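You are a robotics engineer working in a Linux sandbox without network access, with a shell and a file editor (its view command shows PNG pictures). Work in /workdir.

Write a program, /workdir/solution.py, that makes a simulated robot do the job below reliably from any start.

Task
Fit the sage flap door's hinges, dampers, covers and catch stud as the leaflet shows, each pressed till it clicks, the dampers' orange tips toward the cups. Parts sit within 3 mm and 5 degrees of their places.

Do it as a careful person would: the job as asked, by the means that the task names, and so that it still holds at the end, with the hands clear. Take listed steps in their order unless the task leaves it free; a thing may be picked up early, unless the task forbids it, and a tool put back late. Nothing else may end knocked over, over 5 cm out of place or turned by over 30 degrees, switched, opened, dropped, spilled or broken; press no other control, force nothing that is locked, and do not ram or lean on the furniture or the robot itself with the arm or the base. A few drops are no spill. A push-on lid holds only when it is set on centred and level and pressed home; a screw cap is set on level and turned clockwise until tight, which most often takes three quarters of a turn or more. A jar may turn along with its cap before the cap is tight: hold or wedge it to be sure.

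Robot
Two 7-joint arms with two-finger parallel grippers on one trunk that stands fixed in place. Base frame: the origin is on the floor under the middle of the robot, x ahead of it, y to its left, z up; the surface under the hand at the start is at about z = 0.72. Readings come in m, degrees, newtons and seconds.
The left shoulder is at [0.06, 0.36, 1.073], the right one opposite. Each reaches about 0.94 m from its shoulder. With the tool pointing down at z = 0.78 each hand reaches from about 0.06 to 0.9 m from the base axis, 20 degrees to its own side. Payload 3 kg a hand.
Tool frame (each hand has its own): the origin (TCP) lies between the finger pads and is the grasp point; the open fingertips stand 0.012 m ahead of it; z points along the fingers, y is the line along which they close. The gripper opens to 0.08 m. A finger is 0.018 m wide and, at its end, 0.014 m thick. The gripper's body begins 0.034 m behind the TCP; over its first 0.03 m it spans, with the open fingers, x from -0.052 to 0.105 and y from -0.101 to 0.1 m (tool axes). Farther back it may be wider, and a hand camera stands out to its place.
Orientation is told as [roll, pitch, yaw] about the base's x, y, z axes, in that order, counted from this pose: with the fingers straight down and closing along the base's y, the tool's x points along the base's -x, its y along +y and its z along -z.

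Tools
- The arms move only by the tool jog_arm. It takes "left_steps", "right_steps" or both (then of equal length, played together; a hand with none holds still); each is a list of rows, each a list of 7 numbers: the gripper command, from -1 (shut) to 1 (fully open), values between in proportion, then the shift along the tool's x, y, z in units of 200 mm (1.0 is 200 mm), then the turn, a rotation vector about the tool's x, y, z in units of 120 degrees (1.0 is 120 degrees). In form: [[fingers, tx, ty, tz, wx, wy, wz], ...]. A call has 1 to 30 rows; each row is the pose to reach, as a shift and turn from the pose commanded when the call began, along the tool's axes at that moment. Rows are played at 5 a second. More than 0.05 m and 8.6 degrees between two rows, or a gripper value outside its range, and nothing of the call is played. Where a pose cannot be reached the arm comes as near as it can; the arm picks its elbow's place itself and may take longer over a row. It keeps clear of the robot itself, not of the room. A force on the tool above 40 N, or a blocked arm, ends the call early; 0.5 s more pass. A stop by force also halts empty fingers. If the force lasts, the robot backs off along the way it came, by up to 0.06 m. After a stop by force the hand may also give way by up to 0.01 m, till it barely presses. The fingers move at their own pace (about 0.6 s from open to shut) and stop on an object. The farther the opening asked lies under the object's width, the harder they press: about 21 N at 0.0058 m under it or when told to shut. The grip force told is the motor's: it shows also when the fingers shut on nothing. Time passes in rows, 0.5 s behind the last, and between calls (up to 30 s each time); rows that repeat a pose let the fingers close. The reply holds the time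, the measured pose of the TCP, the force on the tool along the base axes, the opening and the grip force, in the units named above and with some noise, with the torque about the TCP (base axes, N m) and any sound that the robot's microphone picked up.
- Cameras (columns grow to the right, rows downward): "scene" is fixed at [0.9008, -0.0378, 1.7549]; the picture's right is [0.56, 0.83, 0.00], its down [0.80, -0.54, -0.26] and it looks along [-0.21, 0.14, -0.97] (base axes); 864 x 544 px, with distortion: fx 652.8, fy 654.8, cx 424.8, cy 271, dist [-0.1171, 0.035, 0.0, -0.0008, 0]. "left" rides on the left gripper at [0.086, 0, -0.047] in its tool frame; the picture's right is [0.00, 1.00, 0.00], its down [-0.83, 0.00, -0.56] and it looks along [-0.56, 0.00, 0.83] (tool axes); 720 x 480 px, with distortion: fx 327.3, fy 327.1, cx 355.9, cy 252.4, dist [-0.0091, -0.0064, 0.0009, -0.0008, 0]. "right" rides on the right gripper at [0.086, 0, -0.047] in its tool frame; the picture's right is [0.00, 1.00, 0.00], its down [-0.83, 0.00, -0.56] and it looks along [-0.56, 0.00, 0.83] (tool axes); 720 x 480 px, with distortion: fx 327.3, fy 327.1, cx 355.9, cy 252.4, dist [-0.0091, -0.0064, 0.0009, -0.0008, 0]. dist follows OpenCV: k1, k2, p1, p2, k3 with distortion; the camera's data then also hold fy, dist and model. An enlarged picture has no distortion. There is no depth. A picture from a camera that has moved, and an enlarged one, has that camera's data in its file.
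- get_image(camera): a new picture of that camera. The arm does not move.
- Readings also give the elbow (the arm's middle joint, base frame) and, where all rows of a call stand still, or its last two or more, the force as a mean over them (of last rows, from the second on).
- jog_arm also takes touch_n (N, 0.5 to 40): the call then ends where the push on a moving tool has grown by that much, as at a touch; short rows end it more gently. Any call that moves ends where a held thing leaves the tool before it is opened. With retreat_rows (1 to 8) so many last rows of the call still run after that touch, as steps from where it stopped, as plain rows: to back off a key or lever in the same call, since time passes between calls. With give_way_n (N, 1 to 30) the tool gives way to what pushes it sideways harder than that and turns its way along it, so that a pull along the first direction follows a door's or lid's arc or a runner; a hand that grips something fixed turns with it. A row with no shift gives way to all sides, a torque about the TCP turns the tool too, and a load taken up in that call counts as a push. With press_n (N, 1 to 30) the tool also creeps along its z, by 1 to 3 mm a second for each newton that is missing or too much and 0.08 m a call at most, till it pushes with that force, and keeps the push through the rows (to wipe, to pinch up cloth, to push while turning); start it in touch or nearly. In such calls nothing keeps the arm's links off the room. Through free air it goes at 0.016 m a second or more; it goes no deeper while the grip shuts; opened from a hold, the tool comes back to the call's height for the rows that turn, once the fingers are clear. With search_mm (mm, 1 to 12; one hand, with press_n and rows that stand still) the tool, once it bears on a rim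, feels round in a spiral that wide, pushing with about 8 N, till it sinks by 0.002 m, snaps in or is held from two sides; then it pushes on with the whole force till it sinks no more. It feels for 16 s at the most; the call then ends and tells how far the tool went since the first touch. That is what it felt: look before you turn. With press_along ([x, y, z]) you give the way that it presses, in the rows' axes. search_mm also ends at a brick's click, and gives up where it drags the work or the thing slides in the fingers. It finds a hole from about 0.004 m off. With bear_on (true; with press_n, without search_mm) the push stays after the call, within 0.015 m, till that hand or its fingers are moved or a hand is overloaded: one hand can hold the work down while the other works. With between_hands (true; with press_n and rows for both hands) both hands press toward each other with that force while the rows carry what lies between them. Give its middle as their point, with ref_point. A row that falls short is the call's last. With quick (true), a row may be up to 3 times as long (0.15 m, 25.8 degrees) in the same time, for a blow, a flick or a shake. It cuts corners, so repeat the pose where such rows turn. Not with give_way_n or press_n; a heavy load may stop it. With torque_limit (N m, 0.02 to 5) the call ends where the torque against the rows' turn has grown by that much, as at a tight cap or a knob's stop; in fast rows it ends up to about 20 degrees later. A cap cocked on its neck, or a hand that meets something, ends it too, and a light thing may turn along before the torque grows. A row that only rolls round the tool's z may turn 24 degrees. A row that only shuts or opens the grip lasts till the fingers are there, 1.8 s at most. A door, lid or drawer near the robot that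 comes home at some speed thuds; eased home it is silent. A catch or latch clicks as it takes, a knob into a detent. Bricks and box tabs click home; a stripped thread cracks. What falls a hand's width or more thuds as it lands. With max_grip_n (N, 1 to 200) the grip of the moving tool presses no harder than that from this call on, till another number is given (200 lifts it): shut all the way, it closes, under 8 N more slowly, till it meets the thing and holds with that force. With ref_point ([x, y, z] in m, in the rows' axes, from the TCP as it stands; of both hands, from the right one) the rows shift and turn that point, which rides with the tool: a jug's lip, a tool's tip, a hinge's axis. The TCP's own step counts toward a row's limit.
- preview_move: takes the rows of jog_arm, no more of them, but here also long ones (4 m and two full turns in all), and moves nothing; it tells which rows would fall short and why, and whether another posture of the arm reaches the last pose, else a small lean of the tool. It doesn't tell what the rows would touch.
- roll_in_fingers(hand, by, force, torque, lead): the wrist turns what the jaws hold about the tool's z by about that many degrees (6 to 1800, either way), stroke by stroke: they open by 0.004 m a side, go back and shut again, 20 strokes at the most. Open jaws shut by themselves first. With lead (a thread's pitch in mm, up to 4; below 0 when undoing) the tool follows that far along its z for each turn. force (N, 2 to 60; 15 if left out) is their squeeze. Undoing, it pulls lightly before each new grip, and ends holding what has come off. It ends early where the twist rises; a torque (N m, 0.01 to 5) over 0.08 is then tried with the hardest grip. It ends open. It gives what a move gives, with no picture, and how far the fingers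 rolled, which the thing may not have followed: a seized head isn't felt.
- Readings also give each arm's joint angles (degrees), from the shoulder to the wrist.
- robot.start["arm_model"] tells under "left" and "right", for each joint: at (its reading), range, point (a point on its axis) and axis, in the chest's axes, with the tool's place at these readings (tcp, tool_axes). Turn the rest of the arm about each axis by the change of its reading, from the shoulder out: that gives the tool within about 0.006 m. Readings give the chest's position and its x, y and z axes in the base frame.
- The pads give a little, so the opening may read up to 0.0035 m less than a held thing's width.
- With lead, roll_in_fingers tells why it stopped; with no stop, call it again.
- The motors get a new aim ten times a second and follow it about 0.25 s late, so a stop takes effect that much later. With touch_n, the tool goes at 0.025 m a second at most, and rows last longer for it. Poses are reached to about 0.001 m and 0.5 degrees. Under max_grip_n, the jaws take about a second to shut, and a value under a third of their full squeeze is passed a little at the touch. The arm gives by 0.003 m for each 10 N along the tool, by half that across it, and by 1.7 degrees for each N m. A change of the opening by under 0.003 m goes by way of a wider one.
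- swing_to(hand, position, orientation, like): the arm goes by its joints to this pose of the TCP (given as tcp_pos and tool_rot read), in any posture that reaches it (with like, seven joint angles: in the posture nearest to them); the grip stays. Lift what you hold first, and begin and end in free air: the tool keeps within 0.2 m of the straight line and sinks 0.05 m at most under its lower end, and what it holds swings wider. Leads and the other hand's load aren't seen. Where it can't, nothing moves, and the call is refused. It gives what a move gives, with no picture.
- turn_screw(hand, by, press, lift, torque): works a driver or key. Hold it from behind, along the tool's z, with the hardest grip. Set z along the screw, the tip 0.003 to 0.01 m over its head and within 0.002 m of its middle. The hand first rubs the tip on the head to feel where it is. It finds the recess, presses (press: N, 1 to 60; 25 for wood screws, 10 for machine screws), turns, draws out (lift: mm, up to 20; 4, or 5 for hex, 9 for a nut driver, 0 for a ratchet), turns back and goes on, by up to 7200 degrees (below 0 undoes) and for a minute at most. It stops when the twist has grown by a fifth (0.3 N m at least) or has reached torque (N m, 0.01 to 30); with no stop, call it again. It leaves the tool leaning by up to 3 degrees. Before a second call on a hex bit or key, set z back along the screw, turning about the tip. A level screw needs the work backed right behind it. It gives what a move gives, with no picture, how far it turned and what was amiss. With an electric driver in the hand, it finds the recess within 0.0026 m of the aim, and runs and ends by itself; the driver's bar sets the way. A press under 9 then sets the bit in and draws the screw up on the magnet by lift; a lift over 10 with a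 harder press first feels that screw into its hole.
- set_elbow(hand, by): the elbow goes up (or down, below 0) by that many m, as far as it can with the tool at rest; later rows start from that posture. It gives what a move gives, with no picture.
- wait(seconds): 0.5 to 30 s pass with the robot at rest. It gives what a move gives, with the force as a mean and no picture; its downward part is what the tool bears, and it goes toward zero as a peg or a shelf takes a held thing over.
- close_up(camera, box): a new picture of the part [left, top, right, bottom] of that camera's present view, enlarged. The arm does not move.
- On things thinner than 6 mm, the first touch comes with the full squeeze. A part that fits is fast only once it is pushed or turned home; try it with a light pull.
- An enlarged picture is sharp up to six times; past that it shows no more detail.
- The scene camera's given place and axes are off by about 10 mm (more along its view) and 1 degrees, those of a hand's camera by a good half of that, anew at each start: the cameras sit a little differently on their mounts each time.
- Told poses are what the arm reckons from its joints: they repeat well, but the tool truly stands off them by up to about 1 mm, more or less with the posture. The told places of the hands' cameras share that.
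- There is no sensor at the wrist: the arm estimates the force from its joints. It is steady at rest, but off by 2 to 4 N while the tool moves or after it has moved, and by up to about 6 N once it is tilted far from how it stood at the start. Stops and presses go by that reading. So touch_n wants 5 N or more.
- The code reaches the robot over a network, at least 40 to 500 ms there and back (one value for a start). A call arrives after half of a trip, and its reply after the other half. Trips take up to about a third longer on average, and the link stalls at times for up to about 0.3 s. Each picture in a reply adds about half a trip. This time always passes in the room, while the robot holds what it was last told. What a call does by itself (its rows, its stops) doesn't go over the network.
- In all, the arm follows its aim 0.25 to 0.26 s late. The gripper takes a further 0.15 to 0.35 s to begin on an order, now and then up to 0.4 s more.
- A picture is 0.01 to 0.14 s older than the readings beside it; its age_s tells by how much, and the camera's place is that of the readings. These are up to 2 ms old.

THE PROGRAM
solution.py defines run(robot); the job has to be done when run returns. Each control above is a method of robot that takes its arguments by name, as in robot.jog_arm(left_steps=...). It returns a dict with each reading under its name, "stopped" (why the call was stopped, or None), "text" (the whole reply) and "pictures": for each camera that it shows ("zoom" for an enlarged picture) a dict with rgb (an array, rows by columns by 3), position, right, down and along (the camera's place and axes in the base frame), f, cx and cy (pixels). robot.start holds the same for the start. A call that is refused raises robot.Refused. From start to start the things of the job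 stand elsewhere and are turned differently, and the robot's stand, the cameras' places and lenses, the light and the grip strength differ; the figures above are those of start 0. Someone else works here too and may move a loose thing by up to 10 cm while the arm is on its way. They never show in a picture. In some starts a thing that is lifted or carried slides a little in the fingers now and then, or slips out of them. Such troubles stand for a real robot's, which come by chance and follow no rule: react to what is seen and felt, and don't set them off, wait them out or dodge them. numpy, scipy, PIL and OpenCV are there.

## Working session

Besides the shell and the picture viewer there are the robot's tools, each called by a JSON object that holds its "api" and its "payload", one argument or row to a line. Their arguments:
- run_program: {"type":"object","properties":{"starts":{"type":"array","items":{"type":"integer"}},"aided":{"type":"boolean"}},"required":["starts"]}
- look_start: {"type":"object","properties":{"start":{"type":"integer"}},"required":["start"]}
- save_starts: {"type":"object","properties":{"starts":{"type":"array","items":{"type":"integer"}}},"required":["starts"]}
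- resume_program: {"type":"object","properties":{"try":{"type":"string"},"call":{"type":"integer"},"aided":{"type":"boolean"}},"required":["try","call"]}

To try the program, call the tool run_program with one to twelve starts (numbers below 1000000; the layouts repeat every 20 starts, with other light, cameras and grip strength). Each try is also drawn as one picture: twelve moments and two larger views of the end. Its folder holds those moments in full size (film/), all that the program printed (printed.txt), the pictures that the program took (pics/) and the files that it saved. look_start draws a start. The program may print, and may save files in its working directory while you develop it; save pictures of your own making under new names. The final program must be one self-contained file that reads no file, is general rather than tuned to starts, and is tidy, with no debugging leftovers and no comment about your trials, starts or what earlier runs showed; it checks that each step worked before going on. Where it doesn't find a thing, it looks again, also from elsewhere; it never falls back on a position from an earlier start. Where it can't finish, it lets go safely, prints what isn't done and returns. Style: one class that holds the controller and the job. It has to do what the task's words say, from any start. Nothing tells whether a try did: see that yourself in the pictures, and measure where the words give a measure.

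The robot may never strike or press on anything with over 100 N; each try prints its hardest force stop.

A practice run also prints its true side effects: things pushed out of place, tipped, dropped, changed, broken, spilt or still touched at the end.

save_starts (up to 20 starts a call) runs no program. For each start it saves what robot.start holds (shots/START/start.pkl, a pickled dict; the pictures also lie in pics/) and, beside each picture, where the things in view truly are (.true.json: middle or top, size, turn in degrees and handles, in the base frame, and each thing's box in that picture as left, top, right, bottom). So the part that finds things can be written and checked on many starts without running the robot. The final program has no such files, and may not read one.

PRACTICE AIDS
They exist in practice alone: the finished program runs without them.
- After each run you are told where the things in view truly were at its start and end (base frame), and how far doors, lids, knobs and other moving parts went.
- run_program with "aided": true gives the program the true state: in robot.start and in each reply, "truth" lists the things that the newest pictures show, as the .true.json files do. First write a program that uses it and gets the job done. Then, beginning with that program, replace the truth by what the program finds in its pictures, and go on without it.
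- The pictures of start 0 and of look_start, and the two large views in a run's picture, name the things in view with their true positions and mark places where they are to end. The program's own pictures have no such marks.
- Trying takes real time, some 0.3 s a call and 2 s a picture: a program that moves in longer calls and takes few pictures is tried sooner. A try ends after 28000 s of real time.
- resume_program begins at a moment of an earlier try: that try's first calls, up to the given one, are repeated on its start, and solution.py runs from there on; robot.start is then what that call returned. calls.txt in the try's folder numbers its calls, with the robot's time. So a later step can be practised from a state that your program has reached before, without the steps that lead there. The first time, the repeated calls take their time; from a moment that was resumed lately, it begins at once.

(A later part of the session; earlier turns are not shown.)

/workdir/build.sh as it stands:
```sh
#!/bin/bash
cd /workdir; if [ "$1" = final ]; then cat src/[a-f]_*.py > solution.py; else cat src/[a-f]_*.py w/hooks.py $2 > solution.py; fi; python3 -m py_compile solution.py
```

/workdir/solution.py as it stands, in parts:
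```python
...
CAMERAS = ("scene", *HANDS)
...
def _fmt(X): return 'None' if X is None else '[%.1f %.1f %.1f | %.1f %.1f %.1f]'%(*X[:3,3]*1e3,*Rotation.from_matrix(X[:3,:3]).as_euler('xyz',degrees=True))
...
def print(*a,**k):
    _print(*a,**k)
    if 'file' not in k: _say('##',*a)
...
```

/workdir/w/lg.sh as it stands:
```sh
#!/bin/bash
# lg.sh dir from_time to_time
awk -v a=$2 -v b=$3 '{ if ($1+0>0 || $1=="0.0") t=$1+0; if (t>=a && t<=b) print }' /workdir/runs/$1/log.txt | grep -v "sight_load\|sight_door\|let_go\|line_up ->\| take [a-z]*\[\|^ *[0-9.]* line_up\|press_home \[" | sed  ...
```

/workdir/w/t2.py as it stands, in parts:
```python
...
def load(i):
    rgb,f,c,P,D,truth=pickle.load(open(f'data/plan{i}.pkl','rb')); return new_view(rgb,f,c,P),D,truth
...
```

```bash
cd /workdir && ls shots | head -30; python3 - <<'E'
import pickle
s=pickle.load(open('shots/11/start.pkl','rb'))
import numpy as np
def lit(o):
    if isinstance(o,dict): return {k:lit(v) for k,v in o.items()}
    if isinstance(o,np.ndarray): return o.tolist()
    if isinstance(o,(list,tuple)): return [lit(v) for v in o]
    return o
open('w/xr.py','w').write('''
_ARM=%r
_run0=run
def run(robot):
    robot.start.setdefault('arm_model',_ARM)
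    for c in CAMERAS:
        if c not in robot.start['pictures']: robot.start['pictures'][c]=robot.get_image(camera=c)['pictures'][c]
    _run0(robot)
'''%lit(s['arm_model']))
E
./build.sh dev w/xr.py; tail -c 600 solution.py
```

```text
0
1
10
11
12
13
14
15
16
17
18
19
2
3
4
5
6
7
8
9
7], [0.6199, -0.2608, 0.0757]], 'axis': [[0.0, 0.0, 1.0], [-0.0906, 0.9959, 0.0], [0.0829, 0.0075, 0.9965], [-0.176, 0.9844, 0.0072], [0.8454, 0.1549, -0.5112], [-0.1802, 0.9836, 0.0], [0.0, 0.0, -1.0]], 'slides': [False, False, False, False, False, False, False], 'tcp': [0.6199, -0.2608, -0.0243], 'tool_axes': [[-1.0, -0.0002, 0.0], [-0.0002, 1.0, 0.0], [0.0, 0.0, -1.0]]}}
_run0=run
def run(robot):
    robot.start.setdefault('arm_model',_ARM)
    for c in CAMERAS:
        if c not in robot.start['pictures']: robot.start['pictures'][c]=robot.get_image(camera=c)['pictures'][c]
    _run0(robot)
```

{"api": "resume_program", "payload": {
  "try": "039_start231",
  "call": 279
}}

```text
start 231: the program ran to its end; ended at 1387 s after 423 calls; force stops 0; side effects: none; picture: runs/042_start231/film.png
truly, at the start (base frame, m): sage flap door middle [0.764, -0.04, 0.731], turned -44.0 degrees; press-in hinge middle [0.499, 0.082, 0.746], turned -45.0 degrees; soft-close damper middle [0.507, -0.061, 0.731], turned -16.0 degrees; arm cover middle [0.625, -0.098, 0.729], turned 163.0 degrees; press-in hinge middle [0.591, 0.174, 0.746], turned -45.0 degrees; soft-close damper middle [0.541, -0.131, 0.731], turned 160.0 degrees; arm cover middle [0.723, -0.217, 0.727], turned 70.0 degrees; catch stud middle [0.398, 0.022, 0.73], turned 87.0 degrees; flap door leaflet middle [0.944, 0.2, 0.794], turned -49.0 degrees
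truly, at the end (base frame, m): sage flap door middle [0.681, -0.106, 0.731], turned -70.0 degrees; press-in hinge middle [0.814, -0.18, 0.749], turned -70.0 degrees; soft-close damper middle [0.723, 0.031, 0.768], turned -70.0 degrees; arm cover middle [0.761, 0.045, 0.762], turned 109.0 degrees; press-in hinge middle [0.736, 0.036, 0.749], turned -70.0 degrees; soft-close damper middle [0.801, -0.185, 0.768], turned -71.0 degrees; arm cover middle [0.838, -0.172, 0.762], turned -71.0 degrees; catch stud middle [0.623, -0.127, 0.741], turned 129.0 degrees
Setback: the stud slipped out of the fingers.
All parts are fitted.
clicks 7 real 702s cpu 206s
```

```bash
cd /workdir && w/lg.sh 042_start231 560 1400 190 | grep -v "fit o\|parked\|unwind\|sight_\|held \[" | head -90; cat w/mc2.txt
```

```text
 570.9 calibrate
 570.9 calibrate_hand left [667.2 -110.8 740.8 | 0.0 0.0 -71.2]
 599.0 calibrate_hand -> [680.0 -102.0 740.8 | 0.0 -0.0 -70.7]
 612.0 calibrate_hand right [667.2 -110.8 740.8 | 0.0 0.0 -71.2]
 636.5 calibrate_hand -> [679.7 -101.4 741.1 | -0.0 0.1 -70.7]
 636.5 corr scene[2.4 -10.2 -24.4 | 0.4 0.2 -0.5] left[4.5 -0.7 14.6 | -0.4 0.1 0.5] right[-4.7 2.2 -12.4 | 0.3 -0.3 0.6] door [679.9 -101.7 740.9 | -0.0 0.0 -70.7]
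 636.5 survey
 650.6 seen hinge[648.5 106.4 736.9 | -19.4 -11.4 -70.3] 0.47
 650.6 study hinge[648.5 106.4 736.9 | -19.4 -11.4 -70.3]
 680.0 study -> hinge[648.0 105.0 739.7 | -20.3 -18.5 -68.8]
 680.0 admit hinge[648.0 105.0 739.7 | -20.3 -18.5 -68.8] 0.5000
 680.0 admit -> True
 680.0 seen hinge[530.3 47.4 736.8 | -16.6 2.0 -71.2] 0.28
 680.0 study hinge[530.3 47.4 736.8 | -16.6 2.0 -71.2]
 697.5 study -> hinge[524.5 56.9 759.7 | -48.4 52.0 -104.8]
 697.5 admit hinge[524.5 56.9 759.7 | -48.4 52.0 -104.8] 0.5000
 697.5 admit -> False
 697.5 seen hinge[644.5 86.6 733.5 | -2.8 -6.0 109.4] 0.24
 697.5 study hinge[644.5 86.6 733.5 | -2.8 -6.0 109.4]
 734.6 study -> hinge[581.8 80.3 746.3 | -108.3 85.2 -168.3]
 734.6 admit hinge[581.8 80.3 746.3 | -108.3 85.2 -168.3] 0.5000
 734.6 admit -> False
 734.6 seen stud[397.6 23.5 730.0 | 0.4 0.9 -0.1] 0.66
 734.6 study stud[397.6 23.5 730.0 | 0.4 0.9 -0.1]
 772.2 study -> stud[398.2 21.6 728.4 | 1.4 0.5 0.0]
 772.2 admit stud[398.2 21.6 728.4 | 1.4 0.5 0.0] 0.5000
 772.2 admit -> True
 772.2 seen damper[538.5 -136.0 729.7 | 1.3 0.3 160.0] 0.64
 772.2 study damper[538.5 -136.0 729.7 | 1.3 0.3 160.0]
 800.5 study -> damper[538.4 -135.8 729.2 | 0.4 0.3 159.8]
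 800.5 admit damper[538.4 -135.8 729.2 | 0.4 0.3 159.8] 0.5000
 800.5 admit -> True
 800.5 seen damper[509.0 -54.1 729.8 | -0.6 -0.4 -16.1] 0.59
 800.5 study damper[509.0 -54.1 729.8 | -0.6 -0.4 -16.1]
 811.9 study -> damper[508.4 -54.6 729.0 | 0.0 0.2 -16.4]
 811.9 admit damper[508.4 -54.6 729.0 | 0.0 0.2 -16.4] 0.5000
 811.9 admit -> True
 811.9 seen cover[600.5 -50.1 751.5 | 0.1 -0.3 -71.0] 0.57
 811.9 study cover[600.5 -50.1 751.5 | 0.1 -0.3 -71.0]
 822.7 study -> cover[599.9 -50.4 751.9 | -0.9 -3.6 -71.2]
 822.7 admit cover[599.9 -50.4 751.9 | -0.9 -3.6 -71.2] 0.5000
 822.7 admit -> True
 822.7 seen cover[644.7 -179.2 751.4 | 0.1 2.1 110.3] 0.54
 822.7 study cover[644.7 -179.2 751.4 | 0.1 2.1 110.3]
 832.6 study -> cover[644.8 -178.9 752.4 | -1.2 0.5 -70.2]
 832.6 admit cover[644.8 -178.9 752.4 | -1.2 0.5 -70.2] 0.5000
 832.6 admit -> True
 832.6 parts o034_survey 97s door [680.0 -101.9 740.8 | 0.0 0.0 -70.7] clutter 9 loose 6
 844.0 seen hinge[527.5 49.6 741.2 | -27.4 37.9 -77.6] 0.40
 844.0 study hinge[527.5 49.6 741.2 | -27.4 37.9 -77.6]
 888.9 study -> hinge[527.6 47.3 753.4 | -30.9 37.3 -79.3]
 888.9 admit hinge[527.6 47.3 753.4 | -30.9 37.3 -79.3] 0.5000
 888.9 admit -> True
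 888.9 parts o037_survey 52s door [680.0 -101.9 740.8 | 0.0 0.0 -70.7] clutter 8 loose 7
 888.9 admit hinge[524.5 56.9 759.7 | -48.4 52.0 -104.8] 0.3800
 888.9 admit -> False
 888.9 admit hinge[581.8 80.3 746.3 | -108.3 85.2 -168.3] 0.3800
 888.9 admit -> False
 888.9 fit_part hinge[648.0 105.0 739.7 | -20.3 -18.5 -68.8] hinge 1
 888.9 approach hinge[648.0 105.0 739.7 | -20.3 -18.5 -68.8] 
 904.1 approach -> left cost 0.4 grasp [0.0 16.0 22.4 | 0.0 -10.0 90.0] open 30
 908.5 play left 9 {'touch_n': 8} left [ 0.3 -0.2 -0.4] 0.4deg z 754.0 F [0.9, 1.7, 1.0] w 0.0297
 909.9 play left 3 {} left [ 0. -0.1 0.2] 0.1deg z 754.2 F [1.49, 1.33, 1.25] w 0.0177
 [ 0.67383793 0.0262
 [ 6.7311
 918.8 press_home left [721.4 34.8 763.1 | 179.8 9.6 -161.1]
 920.6 play left 5 {'touch_n': 7} left [-0.2 0.2 2.6] 0.4deg z 763.7 F [0.3, 1.0, -0.5] w 0.0177 heard: snap TOUCH
 921.4 press_home -> True
 924.4 confirm left hinge 1
 924.4 confirm -> True
 924.4 set_aside hinge[527.6 47.3 753.4 | -30.9 37.3 -79.3]
 924.4 approach hinge[527.6 47.3 753.4 | -30.9 37.3 -79.3] 
 947.4 approach -> right cost 7.8 grasp [-3.0 17.8 20.8 | -25.0 -30.0 90.0] open 32
 952.2 play right 9 {'touch_n': 8} left [ 0.2 -0.1 0.6] 0.2deg z 762.8 F [1.0, -0.8, 2.1] w 0.0323
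 953.6 play right 3 {} left [-0.8 1.6 1.7] 0.5deg z 764.5 F [-0.29, 0.41, 3.19] w 0.0177
 955.0 put_down [682.3 -68.4 757.0 | -18.9 0.0 -115.8]
 961.6 play right 5 {'touch_n': 6} left [0.4 0.5 3.1] 0.4deg z 772.8 F [0.3, -1.3, 0.5] w 0.0177 TOUCH
 964.7 fit_part hinge[682.3 -68.4 757.0 | -18.9 0.0 -115.8] hinge 2
 964.7 approach hinge[682.3 -68.4 757.0 | -18.9 0.0 -115.8] 
 969.2 approach -> right cost 0.4 grasp [0.0 16.0 22.4 | 0.0 -10.0 90.0] open 30
 973.5 play right 9 {'touch_n': 8} left [-0. 0.2 0. ] 0.1deg z 773.6 F [0.7, -1.0, 1.1] w 0.0297
 975.0 play right 3 {} left [0. 0.1 0.1] 0.5deg z 773.7 F [0.06, -1.53, 0.61] w 0.0177
 [ 0.74869469 -0.1904
 [ 0.75137769 -0.1931
 984.0 press_home right [799.3 -184.7 763.8 | 179.8 10.2 -160.5]
 986.0 play right 5 {'touch_n': 7} left [ 0.9 -0.6 3.7] 0.3deg z 765.5 F [-0.3, -1.1, 2.3] w 0.0177 TOUCH
 987.7 play right 6 {'press_n': 10} left [-0.8 0.4 -1.4] 0.1deg z 764.1 F [-3.64, -1.51, 7.27] w 0.0177 heard: snap
 988.5 press_home -> True
 991.9 confirm right hinge 2
 991.9 confirm -> True
358 DROP-cover (90) FAIL the cover can't be taken [825.7 -82.4 732.2][109.   89.9  44.5] bench 235 20s
419 DROP-cover (63) DRAG-c10 (90) FAIL the cover can't be taken [816.  -27.8 732.2][169.5  89.8 122.2] bench 235 17s
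480 DROP-cover (90) DRAG-c13 (90) aside-cL4 (90) aside-cR1 (90) aside-cR1 (90) aside-cR1 (90) aside-cR1 (90) aside-cR1 (90) aside-cR1 (90) LOOP [736.7 -40.6 753. ][-177.2   89.9  156. ] bench 252 18s
481 DROP-damper (95) FAIL the damper can't be taken [621.9  21.9 741. ][-110.   -73.7    1.4] bench 215 18s
505 DROP-cover (89) FAIL the cover can't be taken [ 879.1 -186.   732.2][  4.8  89.8 -62.4] bench 250 29s
5 of 220 358 419 480 481 505
```

```bash
cd /workdir && ./build.sh && cp -r src old/src_0955
```

```text
(no output)
```

{"api": "run_program", "payload": {
  "starts": [245,240,246,247,250,252,256,258]
}}

```text
start 245: the program ran to its end; ended at 935 s after 464 calls; force stops 0; side effects: none; picture: runs/043_start245/film.png
truly, at the start (base frame, m): sage flap door middle [0.775, -0.061, 0.731], turned -53.0 degrees; press-in hinge middle [0.545, -0.078, 0.733], turned 48.0 degrees; soft-close damper middle [0.355, 0.059, 0.731], turned 71.0 degrees; arm cover middle [0.431, -0.006, 0.727], turned -149.0 degrees; press-in hinge middle [0.607, 0.162, 0.735], turned 5.0 degrees; soft-close damper middle [0.507, 0.003, 0.731], turned 150.0 degrees; arm cover middle [0.587, -0.181, 0.727], turned 44.0 degrees; catch stud middle [0.426, 0.237, 0.73], turned 158.0 degrees
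truly, at the end (base frame, m): sage flap door middle [0.709, -0.09, 0.731], turned -75.0 degrees; press-in hinge middle [0.835, -0.175, 0.749], turned -75.0 degrees; soft-close damper middle [0.821, -0.179, 0.768], turned -75.0 degrees; arm cover middle [0.801, 0.054, 0.762], turned -75.0 degrees; press-in hinge middle [0.775, 0.047, 0.749], turned -75.0 degrees; soft-close damper middle [0.762, 0.043, 0.768], turned -75.0 degrees; arm cover middle [0.86, -0.169, 0.762], turned 105.0 degrees; catch stud middle [0.649, -0.106, 0.741], turned 53.0 degrees
Setback: the fingers met something at the damper.
Setback: the cover isn't gripped.
All parts are fitted.
clicks 7 real 838s cpu 148s

start 240: the program ran to its end; ended at 703 s after 371 calls; force stops 0; side effects: none; picture: runs/043_start240/film.png
truly, at the start (base frame, m): sage flap door middle [0.725, 0.0, 0.731], turned -41.0 degrees; press-in hinge middle [0.464, 0.117, 0.746], turned -45.0 degrees; soft-close damper middle [0.555, -0.079, 0.731], turned -133.0 degrees; arm cover middle [0.451, -0.039, 0.727], turned -19.0 degrees; press-in hinge middle [0.556, 0.209, 0.746], turned -45.0 degrees; soft-close damper middle [0.584, -0.149, 0.731], turned -127.0 degrees; arm cover middle [0.76, -0.252, 0.727], turned -15.0 degrees; catch stud middle [0.347, 0.055, 0.73], turned -108.0 degrees
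truly, at the end (base frame, m): sage flap door middle [0.692, -0.03, 0.731], turned -68.0 degrees; press-in hinge middle [0.74, 0.114, 0.749], turned -68.0 degrees; soft-close damper middle [0.727, 0.109, 0.768], turned -68.0 degrees; arm cover middle [0.764, 0.124, 0.762], turned -68.0 degrees; press-in hinge middle [0.828, -0.099, 0.749], turned -67.0 degrees; soft-close damper middle [0.815, -0.104, 0.768], turned -67.0 degrees; arm cover middle [0.852, -0.088, 0.762], turned 113.0 degrees; catch stud middle [0.635, -0.054, 0.741], turned -116.0 degrees
All parts are fitted.
clicks 7 real 671s cpu 110s

start 246: the program ran to its end; ended at 645 s after 316 calls; force stops 0; side effects: none; picture: runs/043_start246/film.png
truly, at the start (base frame, m): sage flap door middle [0.667, -0.066, 0.731], turned 146.0 degrees; press-in hinge middle [0.438, 0.2, 0.738], turned -122.0 degrees; soft-close damper middle [0.425, -0.079, 0.731], turned 93.0 degrees; arm cover middle [0.424, 0.02, 0.727], turned 174.0 degrees; press-in hinge middle [0.512, 0.29, 0.733], turned 70.0 degrees; soft-close damper middle [0.52, -0.182, 0.731], turned 25.0 degrees; arm cover middle [0.578, -0.23, 0.727], turned -29.0 degrees; catch stud middle [0.266, 0.037, 0.73], turned -80.0 degrees; flap door leaflet middle [0.877, 0.205, 0.794], turned -35.0 degrees
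truly, at the end (base frame, m): sage flap door middle [0.667, -0.066, 0.731], turned 146.0 degrees; press-in hinge middle [0.516, -0.084, 0.749], turned 146.0 degrees; soft-close damper middle [0.524, -0.073, 0.768], turned 146.0 degrees; arm cover middle [0.693, -0.235, 0.762], turned 147.0 degrees; press-in hinge middle [0.707, -0.213, 0.749], turned 146.0 degrees; soft-close damper middle [0.715, -0.202, 0.768], turned 146.0 degrees; arm cover middle [0.502, -0.106, 0.762], turned -34.0 degrees; catch stud middle [0.702, -0.015, 0.741], turned -140.0 degrees
All parts are fitted.
clicks 7 real 602s cpu 95s

start 247: the program ran to its end; ended at 976 s after 472 calls; force stops 0; side effects: none; picture: runs/043_start247/film.png
truly, at the start (base frame, m): sage flap door middle [0.695, 0.046, 0.731], turned -46.0 degrees; press-in hinge middle [0.464, 0.188, 0.746], turned -45.0 degrees; soft-close damper middle [0.434, 0.262, 0.731], turned -99.0 degrees; arm cover middle [0.568, -0.003, 0.727], turned 48.0 degrees; press-in hinge middle [0.556, 0.28, 0.746], turned -45.0 degrees; soft-close damper middle [0.591, -0.063, 0.731], turned -3.0 degrees; arm cover middle [0.686, -0.198, 0.727], turned -175.0 degrees; catch stud middle [0.522, 0.023, 0.73], turned -81.0 degrees; flap door leaflet middle [0.892, 0.295, 0.794], turned -46.0 degrees
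truly, at the end (base frame, m): sage flap door middle [0.667, 0.031, 0.731], turned -72.0 degrees; press-in hinge middle [0.726, 0.171, 0.749], turned -72.0 degrees; soft-close damper middle [0.784, -0.052, 0.768], turned -72.0 degrees; arm cover middle [0.751, 0.179, 0.762], turned -72.0 degrees; press-in hinge middle [0.798, -0.048, 0.749], turned -72.0 degrees; soft-close damper middle [0.713, 0.167, 0.768], turned -72.0 degrees; arm cover middle [0.823, -0.04, 0.762], turned -72.0 degrees; catch stud middle [0.608, 0.011, 0.741], turned -94.0 degrees
Setback: the damper isn't where it was seen.
All parts are fitted.
clicks 7 real 896s cpu 190s

start 250: the program ran to its end; ended at 558 s after 270 calls; force stops 0; side effects: none; picture: runs/043_start250/film.png
truly, at the start (base frame, m): sage flap door middle [0.755, -0.095, 0.731], turned 134.0 degrees; press-in hinge middle [0.464, 0.046, 0.746], turned -45.0 degrees; soft-close damper middle [0.487, -0.04, 0.731], turned 107.0 degrees; arm cover middle [0.365, -0.041, 0.727], turned -38.0 degrees; press-in hinge middle [0.605, 0.115, 0.744], turned 5.0 degrees; soft-close damper middle [0.688, -0.24, 0.731], turned 114.0 degrees; arm cover middle [0.547, -0.157, 0.727], turned -108.0 degrees; catch stud middle [0.457, -0.13, 0.73], turned -160.0 degrees
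truly, at the end (base frame, m): sage flap door middle [0.755, -0.095, 0.731], turned 134.0 degrees; press-in hinge middle [0.763, -0.246, 0.749], turned 134.0 degrees; soft-close damper middle [0.773, -0.237, 0.768], turned 134.0 degrees; arm cover middle [0.585, -0.099, 0.762], turned -47.0 degrees; press-in hinge middle [0.604, -0.08, 0.749], turned 134.0 degrees; soft-close damper middle [0.614, -0.071, 0.768], turned 134.0 degrees; arm cover middle [0.744, -0.264, 0.762], turned -46.0 degrees; catch stud middle [0.8, -0.052, 0.741], turned -177.0 degrees
All parts are fitted.
clicks 7 real 528s cpu 78s

start 252: the program ran to its end; ended at 773 s after 352 calls; force stops 0; side effects: none; picture: runs/043_start252/film.png
truly, at the start (base frame, m): sage flap door middle [0.636, 0.069, 0.731], turned 135.0 degrees; press-in hinge middle [0.358, 0.223, 0.746], turned -45.0 degrees; soft-close damper middle [0.339, 0.104, 0.731], turned 127.0 degrees; arm cover middle [0.538, -0.022, 0.727], turned -28.0 degrees; press-in hinge middle [0.45, 0.315, 0.746], turned -45.0 degrees; soft-close damper middle [0.407, 0.088, 0.731], turned -1.0 degrees; arm cover middle [0.448, 0.036, 0.727], turned 29.0 degrees; catch stud middle [0.45, 0.207, 0.732], turned -157.0 degrees
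truly, at the end (base frame, m): sage flap door middle [0.636, 0.069, 0.731], turned 135.0 degrees; press-in hinge middle [0.484, 0.079, 0.749], turned 135.0 degrees; soft-close damper middle [0.658, -0.072, 0.768], turned 136.0 degrees; arm cover middle [0.466, 0.061, 0.762], turned -45.0 degrees; press-in hinge middle [0.648, -0.082, 0.749], turned 135.0 degrees; soft-close damper middle [0.494, 0.089, 0.768], turned 136.0 degrees; arm cover middle [0.63, -0.101, 0.762], turned -45.0 degrees; catch stud middle [0.679, 0.113, 0.741], turned -171.0 degrees
Setback: the cover isn't where it was seen.
All parts are fitted.
clicks 7 real 693s cpu 125s

start 256: the program ran to its end; ended at 711 s after 353 calls; force stops 0; side effects: none; picture: runs/043_start256/film.png
truly, at the start (base frame, m): sage flap door middle [0.696, -0.051, 0.731], turned -51.0 degrees; press-in hinge middle [0.325, 0.059, 0.733], turned -17.0 degrees; soft-close damper middle [0.566, -0.138, 0.731], turned -159.0 degrees; arm cover middle [0.463, -0.036, 0.727], turned 161.0 degrees; press-in hinge middle [0.52, 0.174, 0.746], turned -45.0 degrees; soft-close damper middle [0.473, -0.097, 0.731], turned -32.0 degrees; arm cover middle [0.778, -0.295, 0.727], turned 115.0 degrees; catch stud middle [0.603, -0.225, 0.73], turned -57.0 degrees; flap door leaflet middle [0.902, 0.21, 0.794], turned -47.0 degrees
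truly, at the end (base frame, m): sage flap door middle [0.667, -0.042, 0.731], turned -65.0 degrees; press-in hinge middle [0.805, -0.105, 0.749], turned -66.0 degrees; soft-close damper middle [0.793, -0.111, 0.768], turned -66.0 degrees; arm cover middle [0.733, 0.115, 0.762], turned 114.0 degrees; press-in hinge middle [0.71, 0.104, 0.749], turned -65.0 degrees; soft-close damper middle [0.697, 0.098, 0.768], turned -65.0 degrees; arm cover middle [0.829, -0.094, 0.762], turned 114.0 degrees; catch stud middle [0.611, -0.068, 0.741], turned -128.0 degrees
All parts are fitted.
clicks 7 real 720s cpu 154s

start 258: the program ran to its end; ended at 858 s after 431 calls; force stops 0; side effects: none; picture: runs/043_start258/film.png
truly, at the start (base frame, m): sage flap door middle [0.727, 0.064, 0.731], turned -45.0 degrees; press-in hinge middle [0.464, 0.188, 0.746], turned -45.0 degrees; soft-close damper middle [0.56, -0.06, 0.731], turned 43.0 degrees; arm cover middle [0.5, 0.024, 0.727], turned 46.0 degrees; press-in hinge middle [0.556, 0.28, 0.746], turned -45.0 degrees; soft-close damper middle [0.42, 0.056, 0.731], turned 82.0 degrees; arm cover middle [0.816, -0.181, 0.727], turned -22.0 degrees; catch stud middle [0.623, 0.262, 0.732], turned -60.0 degrees; flap door leaflet middle [0.904, 0.326, 0.794], turned -29.0 degrees
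truly, at the end (base frame, m): sage flap door middle [0.652, 0.011, 0.731], turned -70.0 degrees; press-in hinge middle [0.707, 0.152, 0.749], turned -71.0 degrees; soft-close damper middle [0.694, 0.148, 0.768], turned -70.0 degrees; arm cover middle [0.732, 0.161, 0.762], turned 110.0 degrees; press-in hinge middle [0.784, -0.064, 0.749], turned -70.0 degrees; soft-close damper middle [0.771, -0.069, 0.768], turned -70.0 degrees; arm cover middle [0.809, -0.055, 0.762], turned -70.0 degrees; catch stud middle [0.594, -0.01, 0.741], turned -70.0 degrees
Setback: the damper slipped out of the fingers.
Setback: the damper isn't where it was seen.
Setback: the cover slipped out of the fingers.
All parts are fitted.
clicks 7 real 820s cpu 173s
```

```bash
cd /workdir && grep -n "Setback" runs/043_start245/log.txt; w/lg.sh 043_start245 0 940 170 | grep -v "fit o\|parked\|unwind\|sight_\|held \[\|admit\|study\|^ \[" | sed -n 10,90p
```

```text
266: 606.4 ## Setback: the fingers met something at the damper.
355: 756.5 ## Setback: the cover isn't gripped.
 153.2 seen damper[350.8 60.6 729.8 | 0.8 -0.4 70.8] 0.64
 187.2 seen damper[505.5 -3.1 729.7 | 1.1 0.0 150.7] 0.63
 198.6 seen cover[431.9 -4.9 731.7 | -0.4 3.2 31.9] 0.55
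 230.6 seen cover[587.1 -179.6 731.7 | 0.1 0.9 44.3] 0.49
 241.0 seen stud[426.6 237.1 730.0 | 0.3 0.6 0.1] 0.49
 264.3 parts o028_survey 39s door [775.8 -60.4 740.8 | 0.0 0.0 -52.5] clutter 12 loose 7
 264.3 slide_door
 294.2 play left 7 {'touch_n': 8} left [ 0.3 -0.2 0.1] 0.3deg z 745.4 F [2.4, -1.6, 2.8] w 0.0142
 295.8 play left 3 {} left [0.1 0.1 0.2] 0.4deg z 745.6 F [1.52, -0.47, 1.32] w 0.0036
 308.8 play right 7 {'touch_n': 8} left [-0.5 0.1 -0.3] 0.2deg z 740.9 F [-0.2, -3.0, 0.2] w 0.0479
 314.2 play left 15 {} left [2.2 3.5 1.2] 1.0deg z 745.6 F [2.1, 4.6, 2.6] w 0.0036 J [22.9, 69.1, 2.1, 56.5, -2.2, 54.5, -50.4]
 314.2 play right 15 {} left [0.3 0.3 0.7] 0.5deg z 740.3 F [2.8, -3.9, -2.6] w 0.038
 319.6 play left 6 {} left [-1.8 -3.1 -1.5] 1.4deg z 794.1 F [1.6, -0.2, 0.0] w 0.0139
 321.8 survey
 342.0 seen hinge[610.2 130.5 738.9 | -17.1 -0.1 5.2] 0.63
 342.0 seen hinge[569.4 -98.9 737.4 | -17.5 0.7 47.8] 0.52
 342.0 seen damper[350.7 60.6 729.2 | 0.8 -0.5 70.8] 0.64
 342.0 seen damper[505.4 -3.1 729.7 | 1.0 0.0 150.2] 0.63
 342.0 seen cover[431.7 -5.0 730.5 | 0.2 -4.9 -148.3] 0.57
 342.0 seen stud[426.2 237.3 728.1 | 0.4 0.8 -0.1] 0.54
 342.0 seen cover[588.8 -181.3 731.7 | -0.7 -0.8 -135.7] 0.50
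 342.0 parts o034_survey 18s door [709.8 -89.7 740.8 | 0.0 0.0 -75.1] clutter 11 loose 7
 342.0 fit_part hinge[610.2 131.4 738.4 | -19.2 -0.1 5.6] hinge 1
 342.0 approach hinge[610.2 131.4 738.4 | -19.2 -0.1 5.6] 
 373.9 approach -> left cost 0.5 grasp [0.0 16.0 22.4 | 0.0 10.0 -90.0] open 30
 378.4 play left 9 {'touch_n': 8} left [ 0.2 -0.3 0.2] 0.5deg z 754.8 F [2.9, -2.0, 0.4] w 0.0304
 380.1 play left 3 {} left [-0.2 0.2 0.1] 0.0deg z 754.9 F [2.73, -1.02, 0.46] w 0.0175
 391.5 press_home left [761.2 43.3 763.8 | 179.5 -10.8 14.8]
 393.5 play left 5 {'touch_n': 7} left [0.3 0.2 3.3] 0.4deg z 765.1 F [5.0, -2.5, -0.3] w 0.0175 heard: snap TOUCH
 394.4 press_home -> True
 397.8 confirm left hinge 1
 397.8 confirm -> True
 397.8 fit_part hinge[568.0 -98.8 736.0 | -18.9 -0.5 47.4] hinge 2
 397.8 approach hinge[568.0 -98.8 736.0 | -18.9 -0.5 47.4] 
 421.2 approach -> right cost 0.7 grasp [0.0 16.0 23.9 | 0.0 -20.0 90.0] open 30
 425.9 play right 9 {'touch_n': 8} left [ 0.1 0. -0.4] 0.1deg z 753.3 F [0.5, -4.4, 1.6] w 0.03
 427.7 play right 3 {} left [-0.1 0.1 0.1] 0.1deg z 753.4 F [0.49, -4.25, 0.82] w 0.0175
 430.5 play right 3 {} left [-0.2 -0.3 -0.1] 0.0deg z 798.8 F [1.1, -2.8, -3.1] w 0.0175
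 441.7 press_home right [820.2 -179.0 764.6 | -179.7 20.1 -165.3]
 443.8 play right 5 {'touch_n': 7} left [0.1 0.3 2.6] 0.2deg z 765.2 F [1.4, -2.5, 1.6] w 0.0175 heard: snap TOUCH
 444.6 press_home -> True
 447.8 confirm right hinge 2
 447.8 confirm -> True
 447.8 fit_part damper[504.9 -2.1 729.2 | -0.1 -0.3 150.3] damper 1
 447.8 approach damper[504.9 -2.1 729.2 | -0.1 -0.3 150.3] 
 470.4 approach -> left cost 0.7 grasp [0.0 0.0 11.4 | 0.0 -10.0 90.0] open 36
 474.9 play left 9 {'touch_n': 8} left [-0.1 -0.6 -0.1] 0.4deg z 739.9 F [3.2, -0.9, 2.7] w 0.0366
 476.6 play left 3 {} left [ 0.3 0.3 -0.2] 0.0deg z 739.7 F [3.55, -1.78, 1.18] w 0.0238
 491.1 press_home left [768.4 45.5 775.0 | 179.9 10.2 -164.6]
 492.8 play left 5 {'touch_n': 7} left [-0.6 0.1 2.7] 0.4deg z 775.7 F [-1.5, -0.7, 3.0] w 0.0238 heard: snap
 493.6 press_home -> True
 496.8 confirm left damper 1
 496.8 confirm -> True
 496.8 set_aside damper[349.7 61.3 729.2 | 0.0 -0.6 71.2]
 496.8 approach damper[349.7 61.3 729.2 | 0.0 -0.6 71.2] 
 530.4 drag damper[349.3 60.5 729.0 | 0.4 0.2 71.2] .
 565.4 play left 14 {'press_n': 4} left [ 0.6 0.7 -1.3] 0.1deg z 755.5 F [2.4, 0.7, 2.5] w 0.0036
 566.9 find_again damper[349.8 53.2 728.9 | 0.4 0.3 71.1]
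 575.6 fit_part damper[349.9 45.8 729.1 | 0.0 -1.0 71.4] damper 2
 575.6 approach damper[349.9 45.8 729.1 | 0.0 -1.0 71.4] 
 601.8 approach -> right cost 3.1 grasp [0.0 0.0 17.9 | 0.0 -20.0 90.0] open 36
 606.4 play right 9 {'touch_n': 8} left [0.2 0.4 5.9] 0.4deg z 752.4 F [1.6, -1.6, 0.9] w 0.0366 TOUCH
 606.4 ## Setback: the fingers met something at the damper.
 606.4 recover
 606.4 back_off right
 610.1 survey
 621.3 seen damper[350.7 45.2 728.6 | 0.5 -0.3 70.7] 0.60
 642.7 seen cover[431.7 -5.0 730.6 | 0.2 -4.9 -148.2] 0.59
 642.7 seen stud[426.2 237.3 728.1 | 0.4 0.7 0.0] 0.54
 642.7 seen cover[587.1 -179.8 730.1 | -1.3 -0.7 -135.8] 0.48
 642.7 parts o081_survey 8s door [709.9 -89.7 740.8 | 0.0 0.0 -75.0] clutter 11 loose 4
 642.7 set_aside damper[350.1 45.7 728.7 | 0.4 0.0 70.9]
 642.7 approach damper[350.1 45.7 728.7 | 0.4 0.0 70.9] 
 672.4 approach -> right cost 4.0 grasp [0.0 -6.0 13.0 | 0.0 0.0 0.0] open 51
 681.5 play right 9 {'touch_n': 8} left [0.2 0.7 0.2] 0.3deg z 742.2 F [1.6, -1.9, -1.3] w 0.0515
 683.2 play right 3 {} left [ 0. -0.7 0.1] 0.0deg z 742.3 F [1.32, -1.79, -0.78] w 0.0383
 684.7 put_down [618.9 41.2 749.5 | 0.0 0.0 -30.0]
 685.9 play right 3 {} left [ 0.4 -1. 0.5] 0.1deg z 793.0 F [0.0, -2.8, -2.5] w 0.038
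 693.5 play right 5 {'touch_n': 6} left [ 0.3 -0.2 2.3] 0.5deg z 763.2 F [0.7, -2.6, -1.0] w 0.038 TOUCH
 696.8 fit_part damper[618.9 41.2 749.5 | 0.0 0.0 -30.0] damper 2
 696.8 approach damper[618.9 41.2 749.5 | 0.0 0.0 -30.0] 
```

```bash
cd /workdir && ls runs/043_start245 | sed -n 1,400p | grep -n "o07[0-9]\|o08[0-3]" | tr '\n' ' '; python3 - <<'E'
import pickle,sys
sys.path.insert(0,'.')
import numpy as np
from scipy.spatial.transform import Rotation
import solution
for n in ('o028','o034','o081'):
    v,w=pickle.load(open(f'runs/043_start245/{n}_survey.pkl','rb'))
    print(n,solution._fmt(w['rack']))
E
cat shots/5/pics/*scene.true.json | head -60
```

```text
137:o070_damper.jpg 138:o070_damper.pkl 139:o071_damper.jpg 140:o071_damper.pkl 141:o072_damper.jpg 142:o072_damper.pkl 143:o073_damper.jpg 144:o073_damper.pkl 145:o074_damper.jpg 146:o074_damper.pkl 147:o075_damper.jpg 148:o075_damper.pkl 149:o076_damper.jpg 150:o076_damper.pkl 151:o077_damper.jpg 152:o077_damper.pkl 153:o078_site.jpg 154:o079_damper.jpg 155:o079_damper.pkl 156:o080_damper.jpg 157:o080_damper.pkl 158:o081_survey.jpg 159:o081_survey.pkl 160:o082_damper.jpg 161:o082_damper.pkl 162:o083_damper.jpg 163:o083_damper.pkl o028 [460.4 183.2 738.2 | -0.0 0.0 -44.9]
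o034 [460.4 183.2 738.2 | -0.0 0.0 -44.9]
o081 [460.4 183.2 738.2 | -0.0 0.0 -44.9]
{"time_s": 0.0, "things": [{"name": "sage flap door", "centre": [0.775, -0.061, 0.731], "size": [0.36, 0.18, 0.019], "yaw": -53.0, "tilt": 0, "foot_top_z": [0.722, 0.741], "box": [443, 249, 645, 458]}, {"name": "press-in hinge", "centre": [0.545, -0.078, 0.733], "size": [0.062, 0.096, 0.038], "yaw": 48.0, "tilt": 19, "foot_top_z": [0.7, 0.767], "box": [398, 352, 453, 402]}, {"name": "soft-close damper", "centre": [0.355, 0.059, 0.731], "size": [0.024, 0.039, 0.023], "yaw": 71.0, "tilt": 0, "foot_top_z": [0.72, 0.743], "box": [304, 300, 326, 316]}, {"name": "arm cover", "centre": [0.431, -0.006, 0.727], "size": [0.024, 0.033, 0.015], "yaw": -149.0, "tilt": 0, "foot_top_z": [0.72, 0.735], "box": [349, 329, 370, 351]}, {"name": "press-in hinge", "centre": [0.607, 0.162, 0.735], "size": [0.062, 0.096, 0.038], "yaw": 5.0, "tilt": 19, "foot_top_z": [0.702, 0.769], "box": [430, 216, 465, 269]}, {"name": "soft-close damper", "centre": [0.507, 0.003, 0.731], "size": [0.024, 0.039, 0.023], "yaw": 150.0, "tilt": 0, "foot_top_z": [0.72, 0.743], "box": [389, 321, 406, 344]}, {"name": "arm cover", "centre": [0.587, -0.181, 0.727], "size": [0.024, 0.033, 0.015], "yaw": 44.0, "tilt": 0, "foot_top_z": [0.72, 0.735], "box": [439, 415, 461, 437]}, {"name": "catch stud", "centre": [0.426, 0.237, 0.73], "size": [0.018, 0.018, 0.02], "yaw": 158.0, "tilt": 0, "foot_top_z": [0.72, 0.74], "box": [341, 207, 351, 218]}]}
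```

View /workdir/runs/043_start245/o081_survey.jpg

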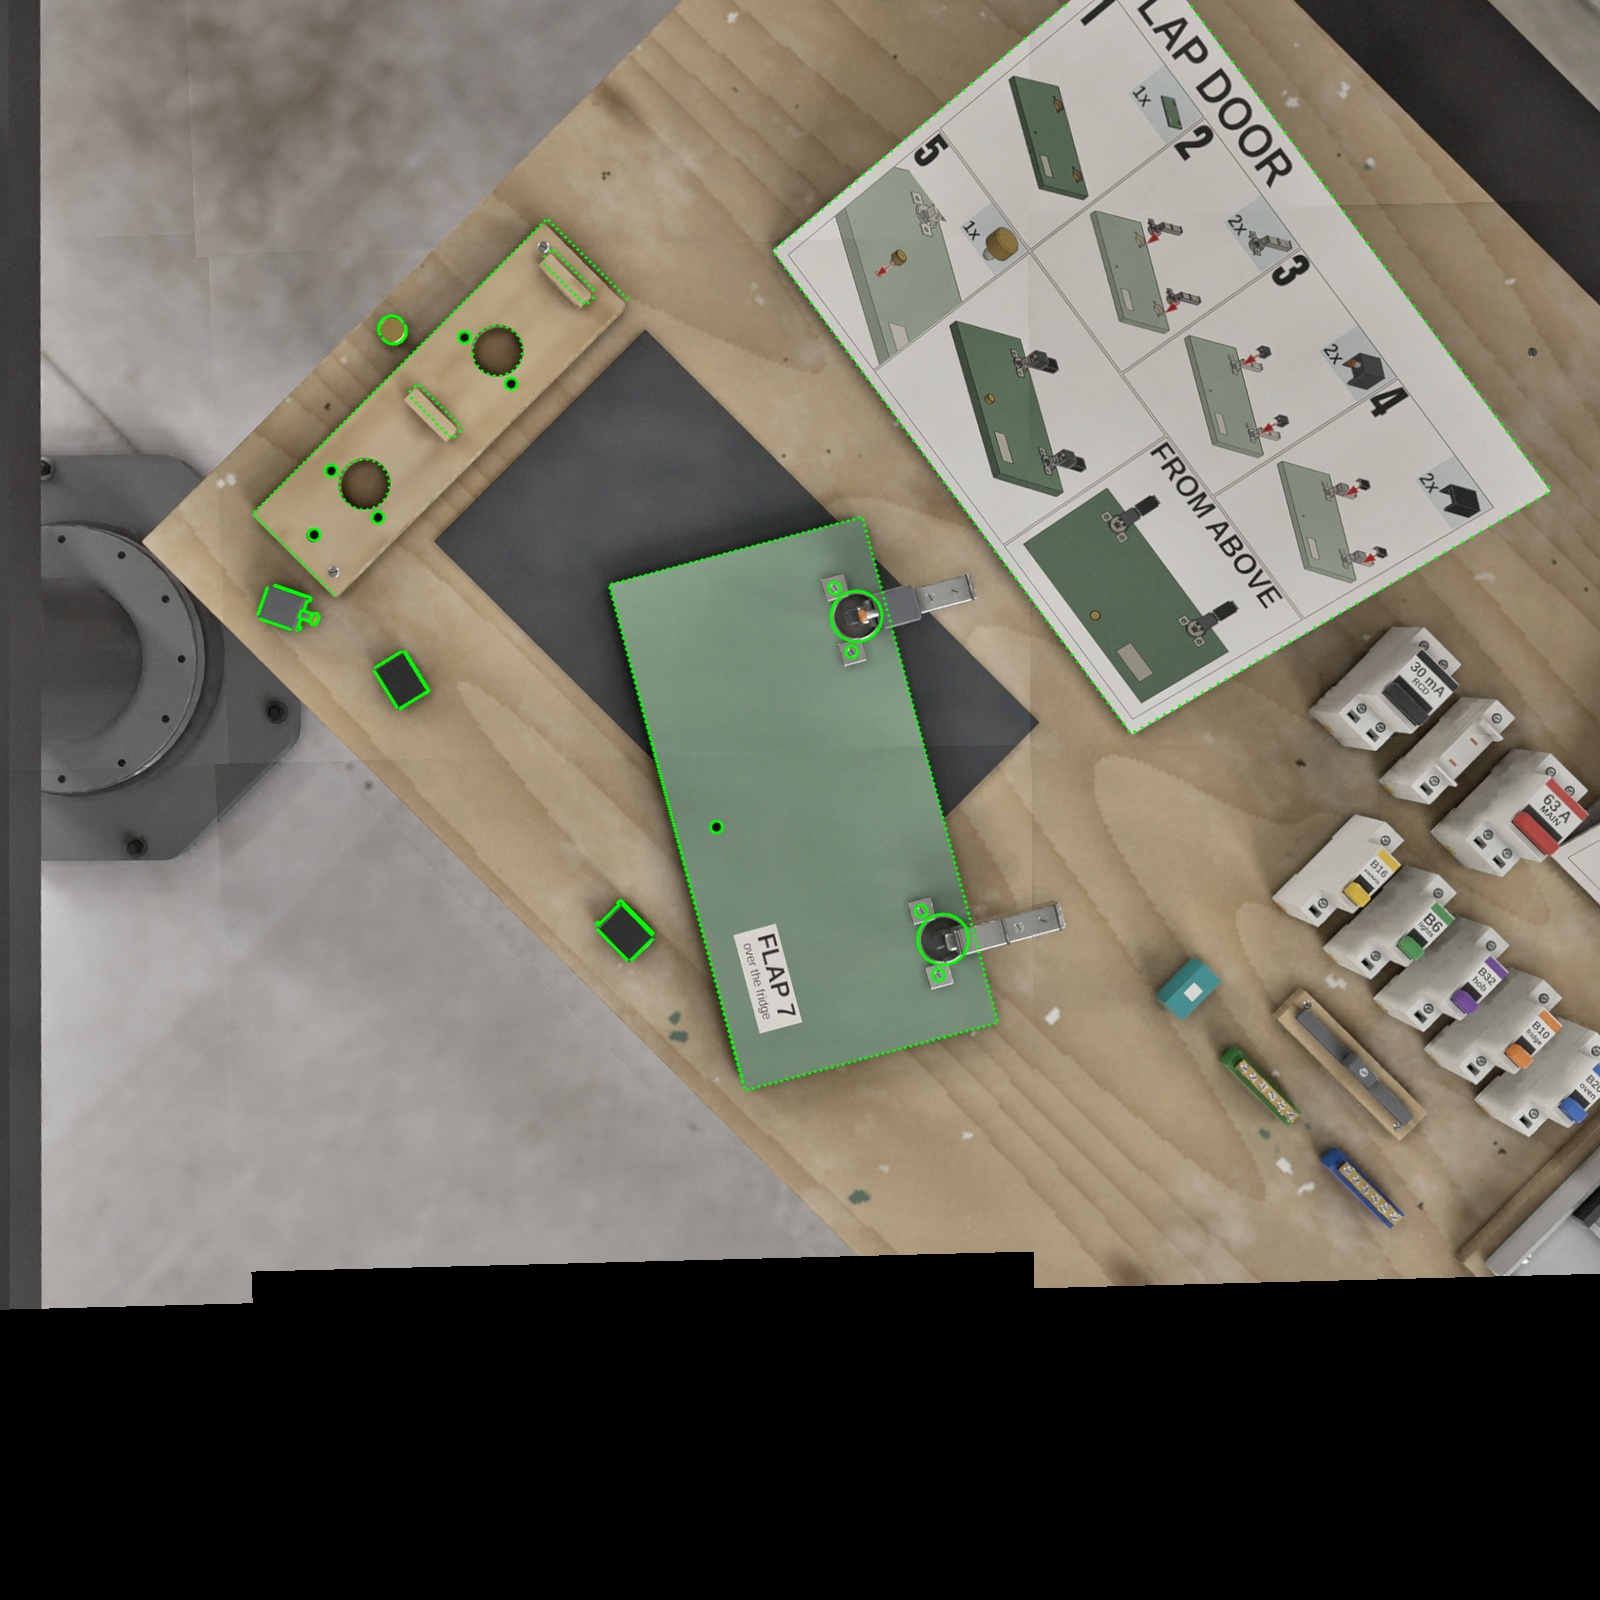

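```bash
cd /workdir && w/lg.sh 043_start245 725 800 170 | grep -v "parked\|unwind\|^ \[" | head -60
```

```text
 726.8 confirm right damper 2
 726.8 fit o096_damper 0.75 [826.7 -177.0 764.6 | -0.5 0.2 -75.5]
 726.8 confirm -> True
 726.8 fit_part cover[431.4 -5.2 730.6 | -0.3 -3.4 -148.6] cover 1
 726.8 approach cover[431.4 -5.2 730.6 | -0.3 -3.4 -148.6] 
 749.8 sight_part left cover[431.4 -5.2 730.6 | -0.3 -3.4 -148.6]
 749.8 fit o097_cover 0.77 [431.9 -5.3 731.1 | -0.5 -1.4 -148.7]
 749.8 fit o098_cover 0.78 [431.9 -5.4 731.1 | -0.4 -1.2 -148.5]
 749.8 approach -> left cost 0.9 grasp [0.0 0.0 7.9 | 0.0 -20.0 90.0] open 36
 754.8 play left 9 {'touch_n': 8} left [ 0.5 -0.6 0.4] 0.2deg z 739.4 F [0.8, 0.1, 2.2] w 0.0366
 756.5 play left 3 {} left [0. 0.1 0.1] 0.0deg z 739.5 F [3.42, -1.33, 1.58] w 0.0
 756.5 ## Setback: the cover isn't gripped.
 756.5 recover
 756.5 back_off left
 760.2 survey
 770.0 fit o099_site 0.64 [709.9 -89.7 741.7 | -0.0 0.2 -74.9]
 770.0 seen stud[426.2 237.3 728.1 | 0.6 0.6 -0.1] 0.54
 770.0 admit stud[426.4 236.9 728.1 | 0.0 0.1 0.0] 0.5000
 770.0 admit -> True
 770.0 seen cover[450.2 66.9 731.8 | 0.1 1.7 46.1] 0.50
 770.0 study cover[450.2 66.9 731.8 | 0.1 1.7 46.1]
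 790.2 fit o101_cover 0.69 [448.6 68.0 730.6 | -1.8 1.2 -134.0]
 790.2 study -> cover[448.6 68.0 730.6 | -1.8 1.2 -134.0]
 790.2 admit cover[448.6 68.0 730.6 | -1.8 1.2 -134.0] 0.5000
 790.2 admit -> True
 790.2 seen cover[586.9 -179.8 730.1 | -1.2 -1.0 -136.0] 0.49
 790.2 admit cover[586.8 -180.5 730.3 | -0.9 0.1 -136.3] 0.5000
 790.2 admit -> True
 790.2 parts o102_survey 6s door [710.0 -89.8 740.8 | 0.0 0.0 -74.9] clutter 11 loose 3
 790.2 fit_part cover[448.6 68.0 730.6 | -1.8 1.2 -134.0] cover 1
 790.2 approach cover[448.6 68.0 730.6 | -1.8 1.2 -134.0] 
 799.2 sight_part left cover[448.6 68.0 730.6 | -1.8 1.2 -134.0]
 799.2 fit o103_cover 0.76 [448.6 68.3 731.1 | -0.8 -0.1 -134.0]
 799.2 fit o104_cover 0.76 [448.6 68.3 731.1 | -0.8 -0.1 -134.0]
 799.2 approach -> left cost 0.9 grasp [0.0 0.0 7.9 | 0.0 -20.0 90.0] open 36
```

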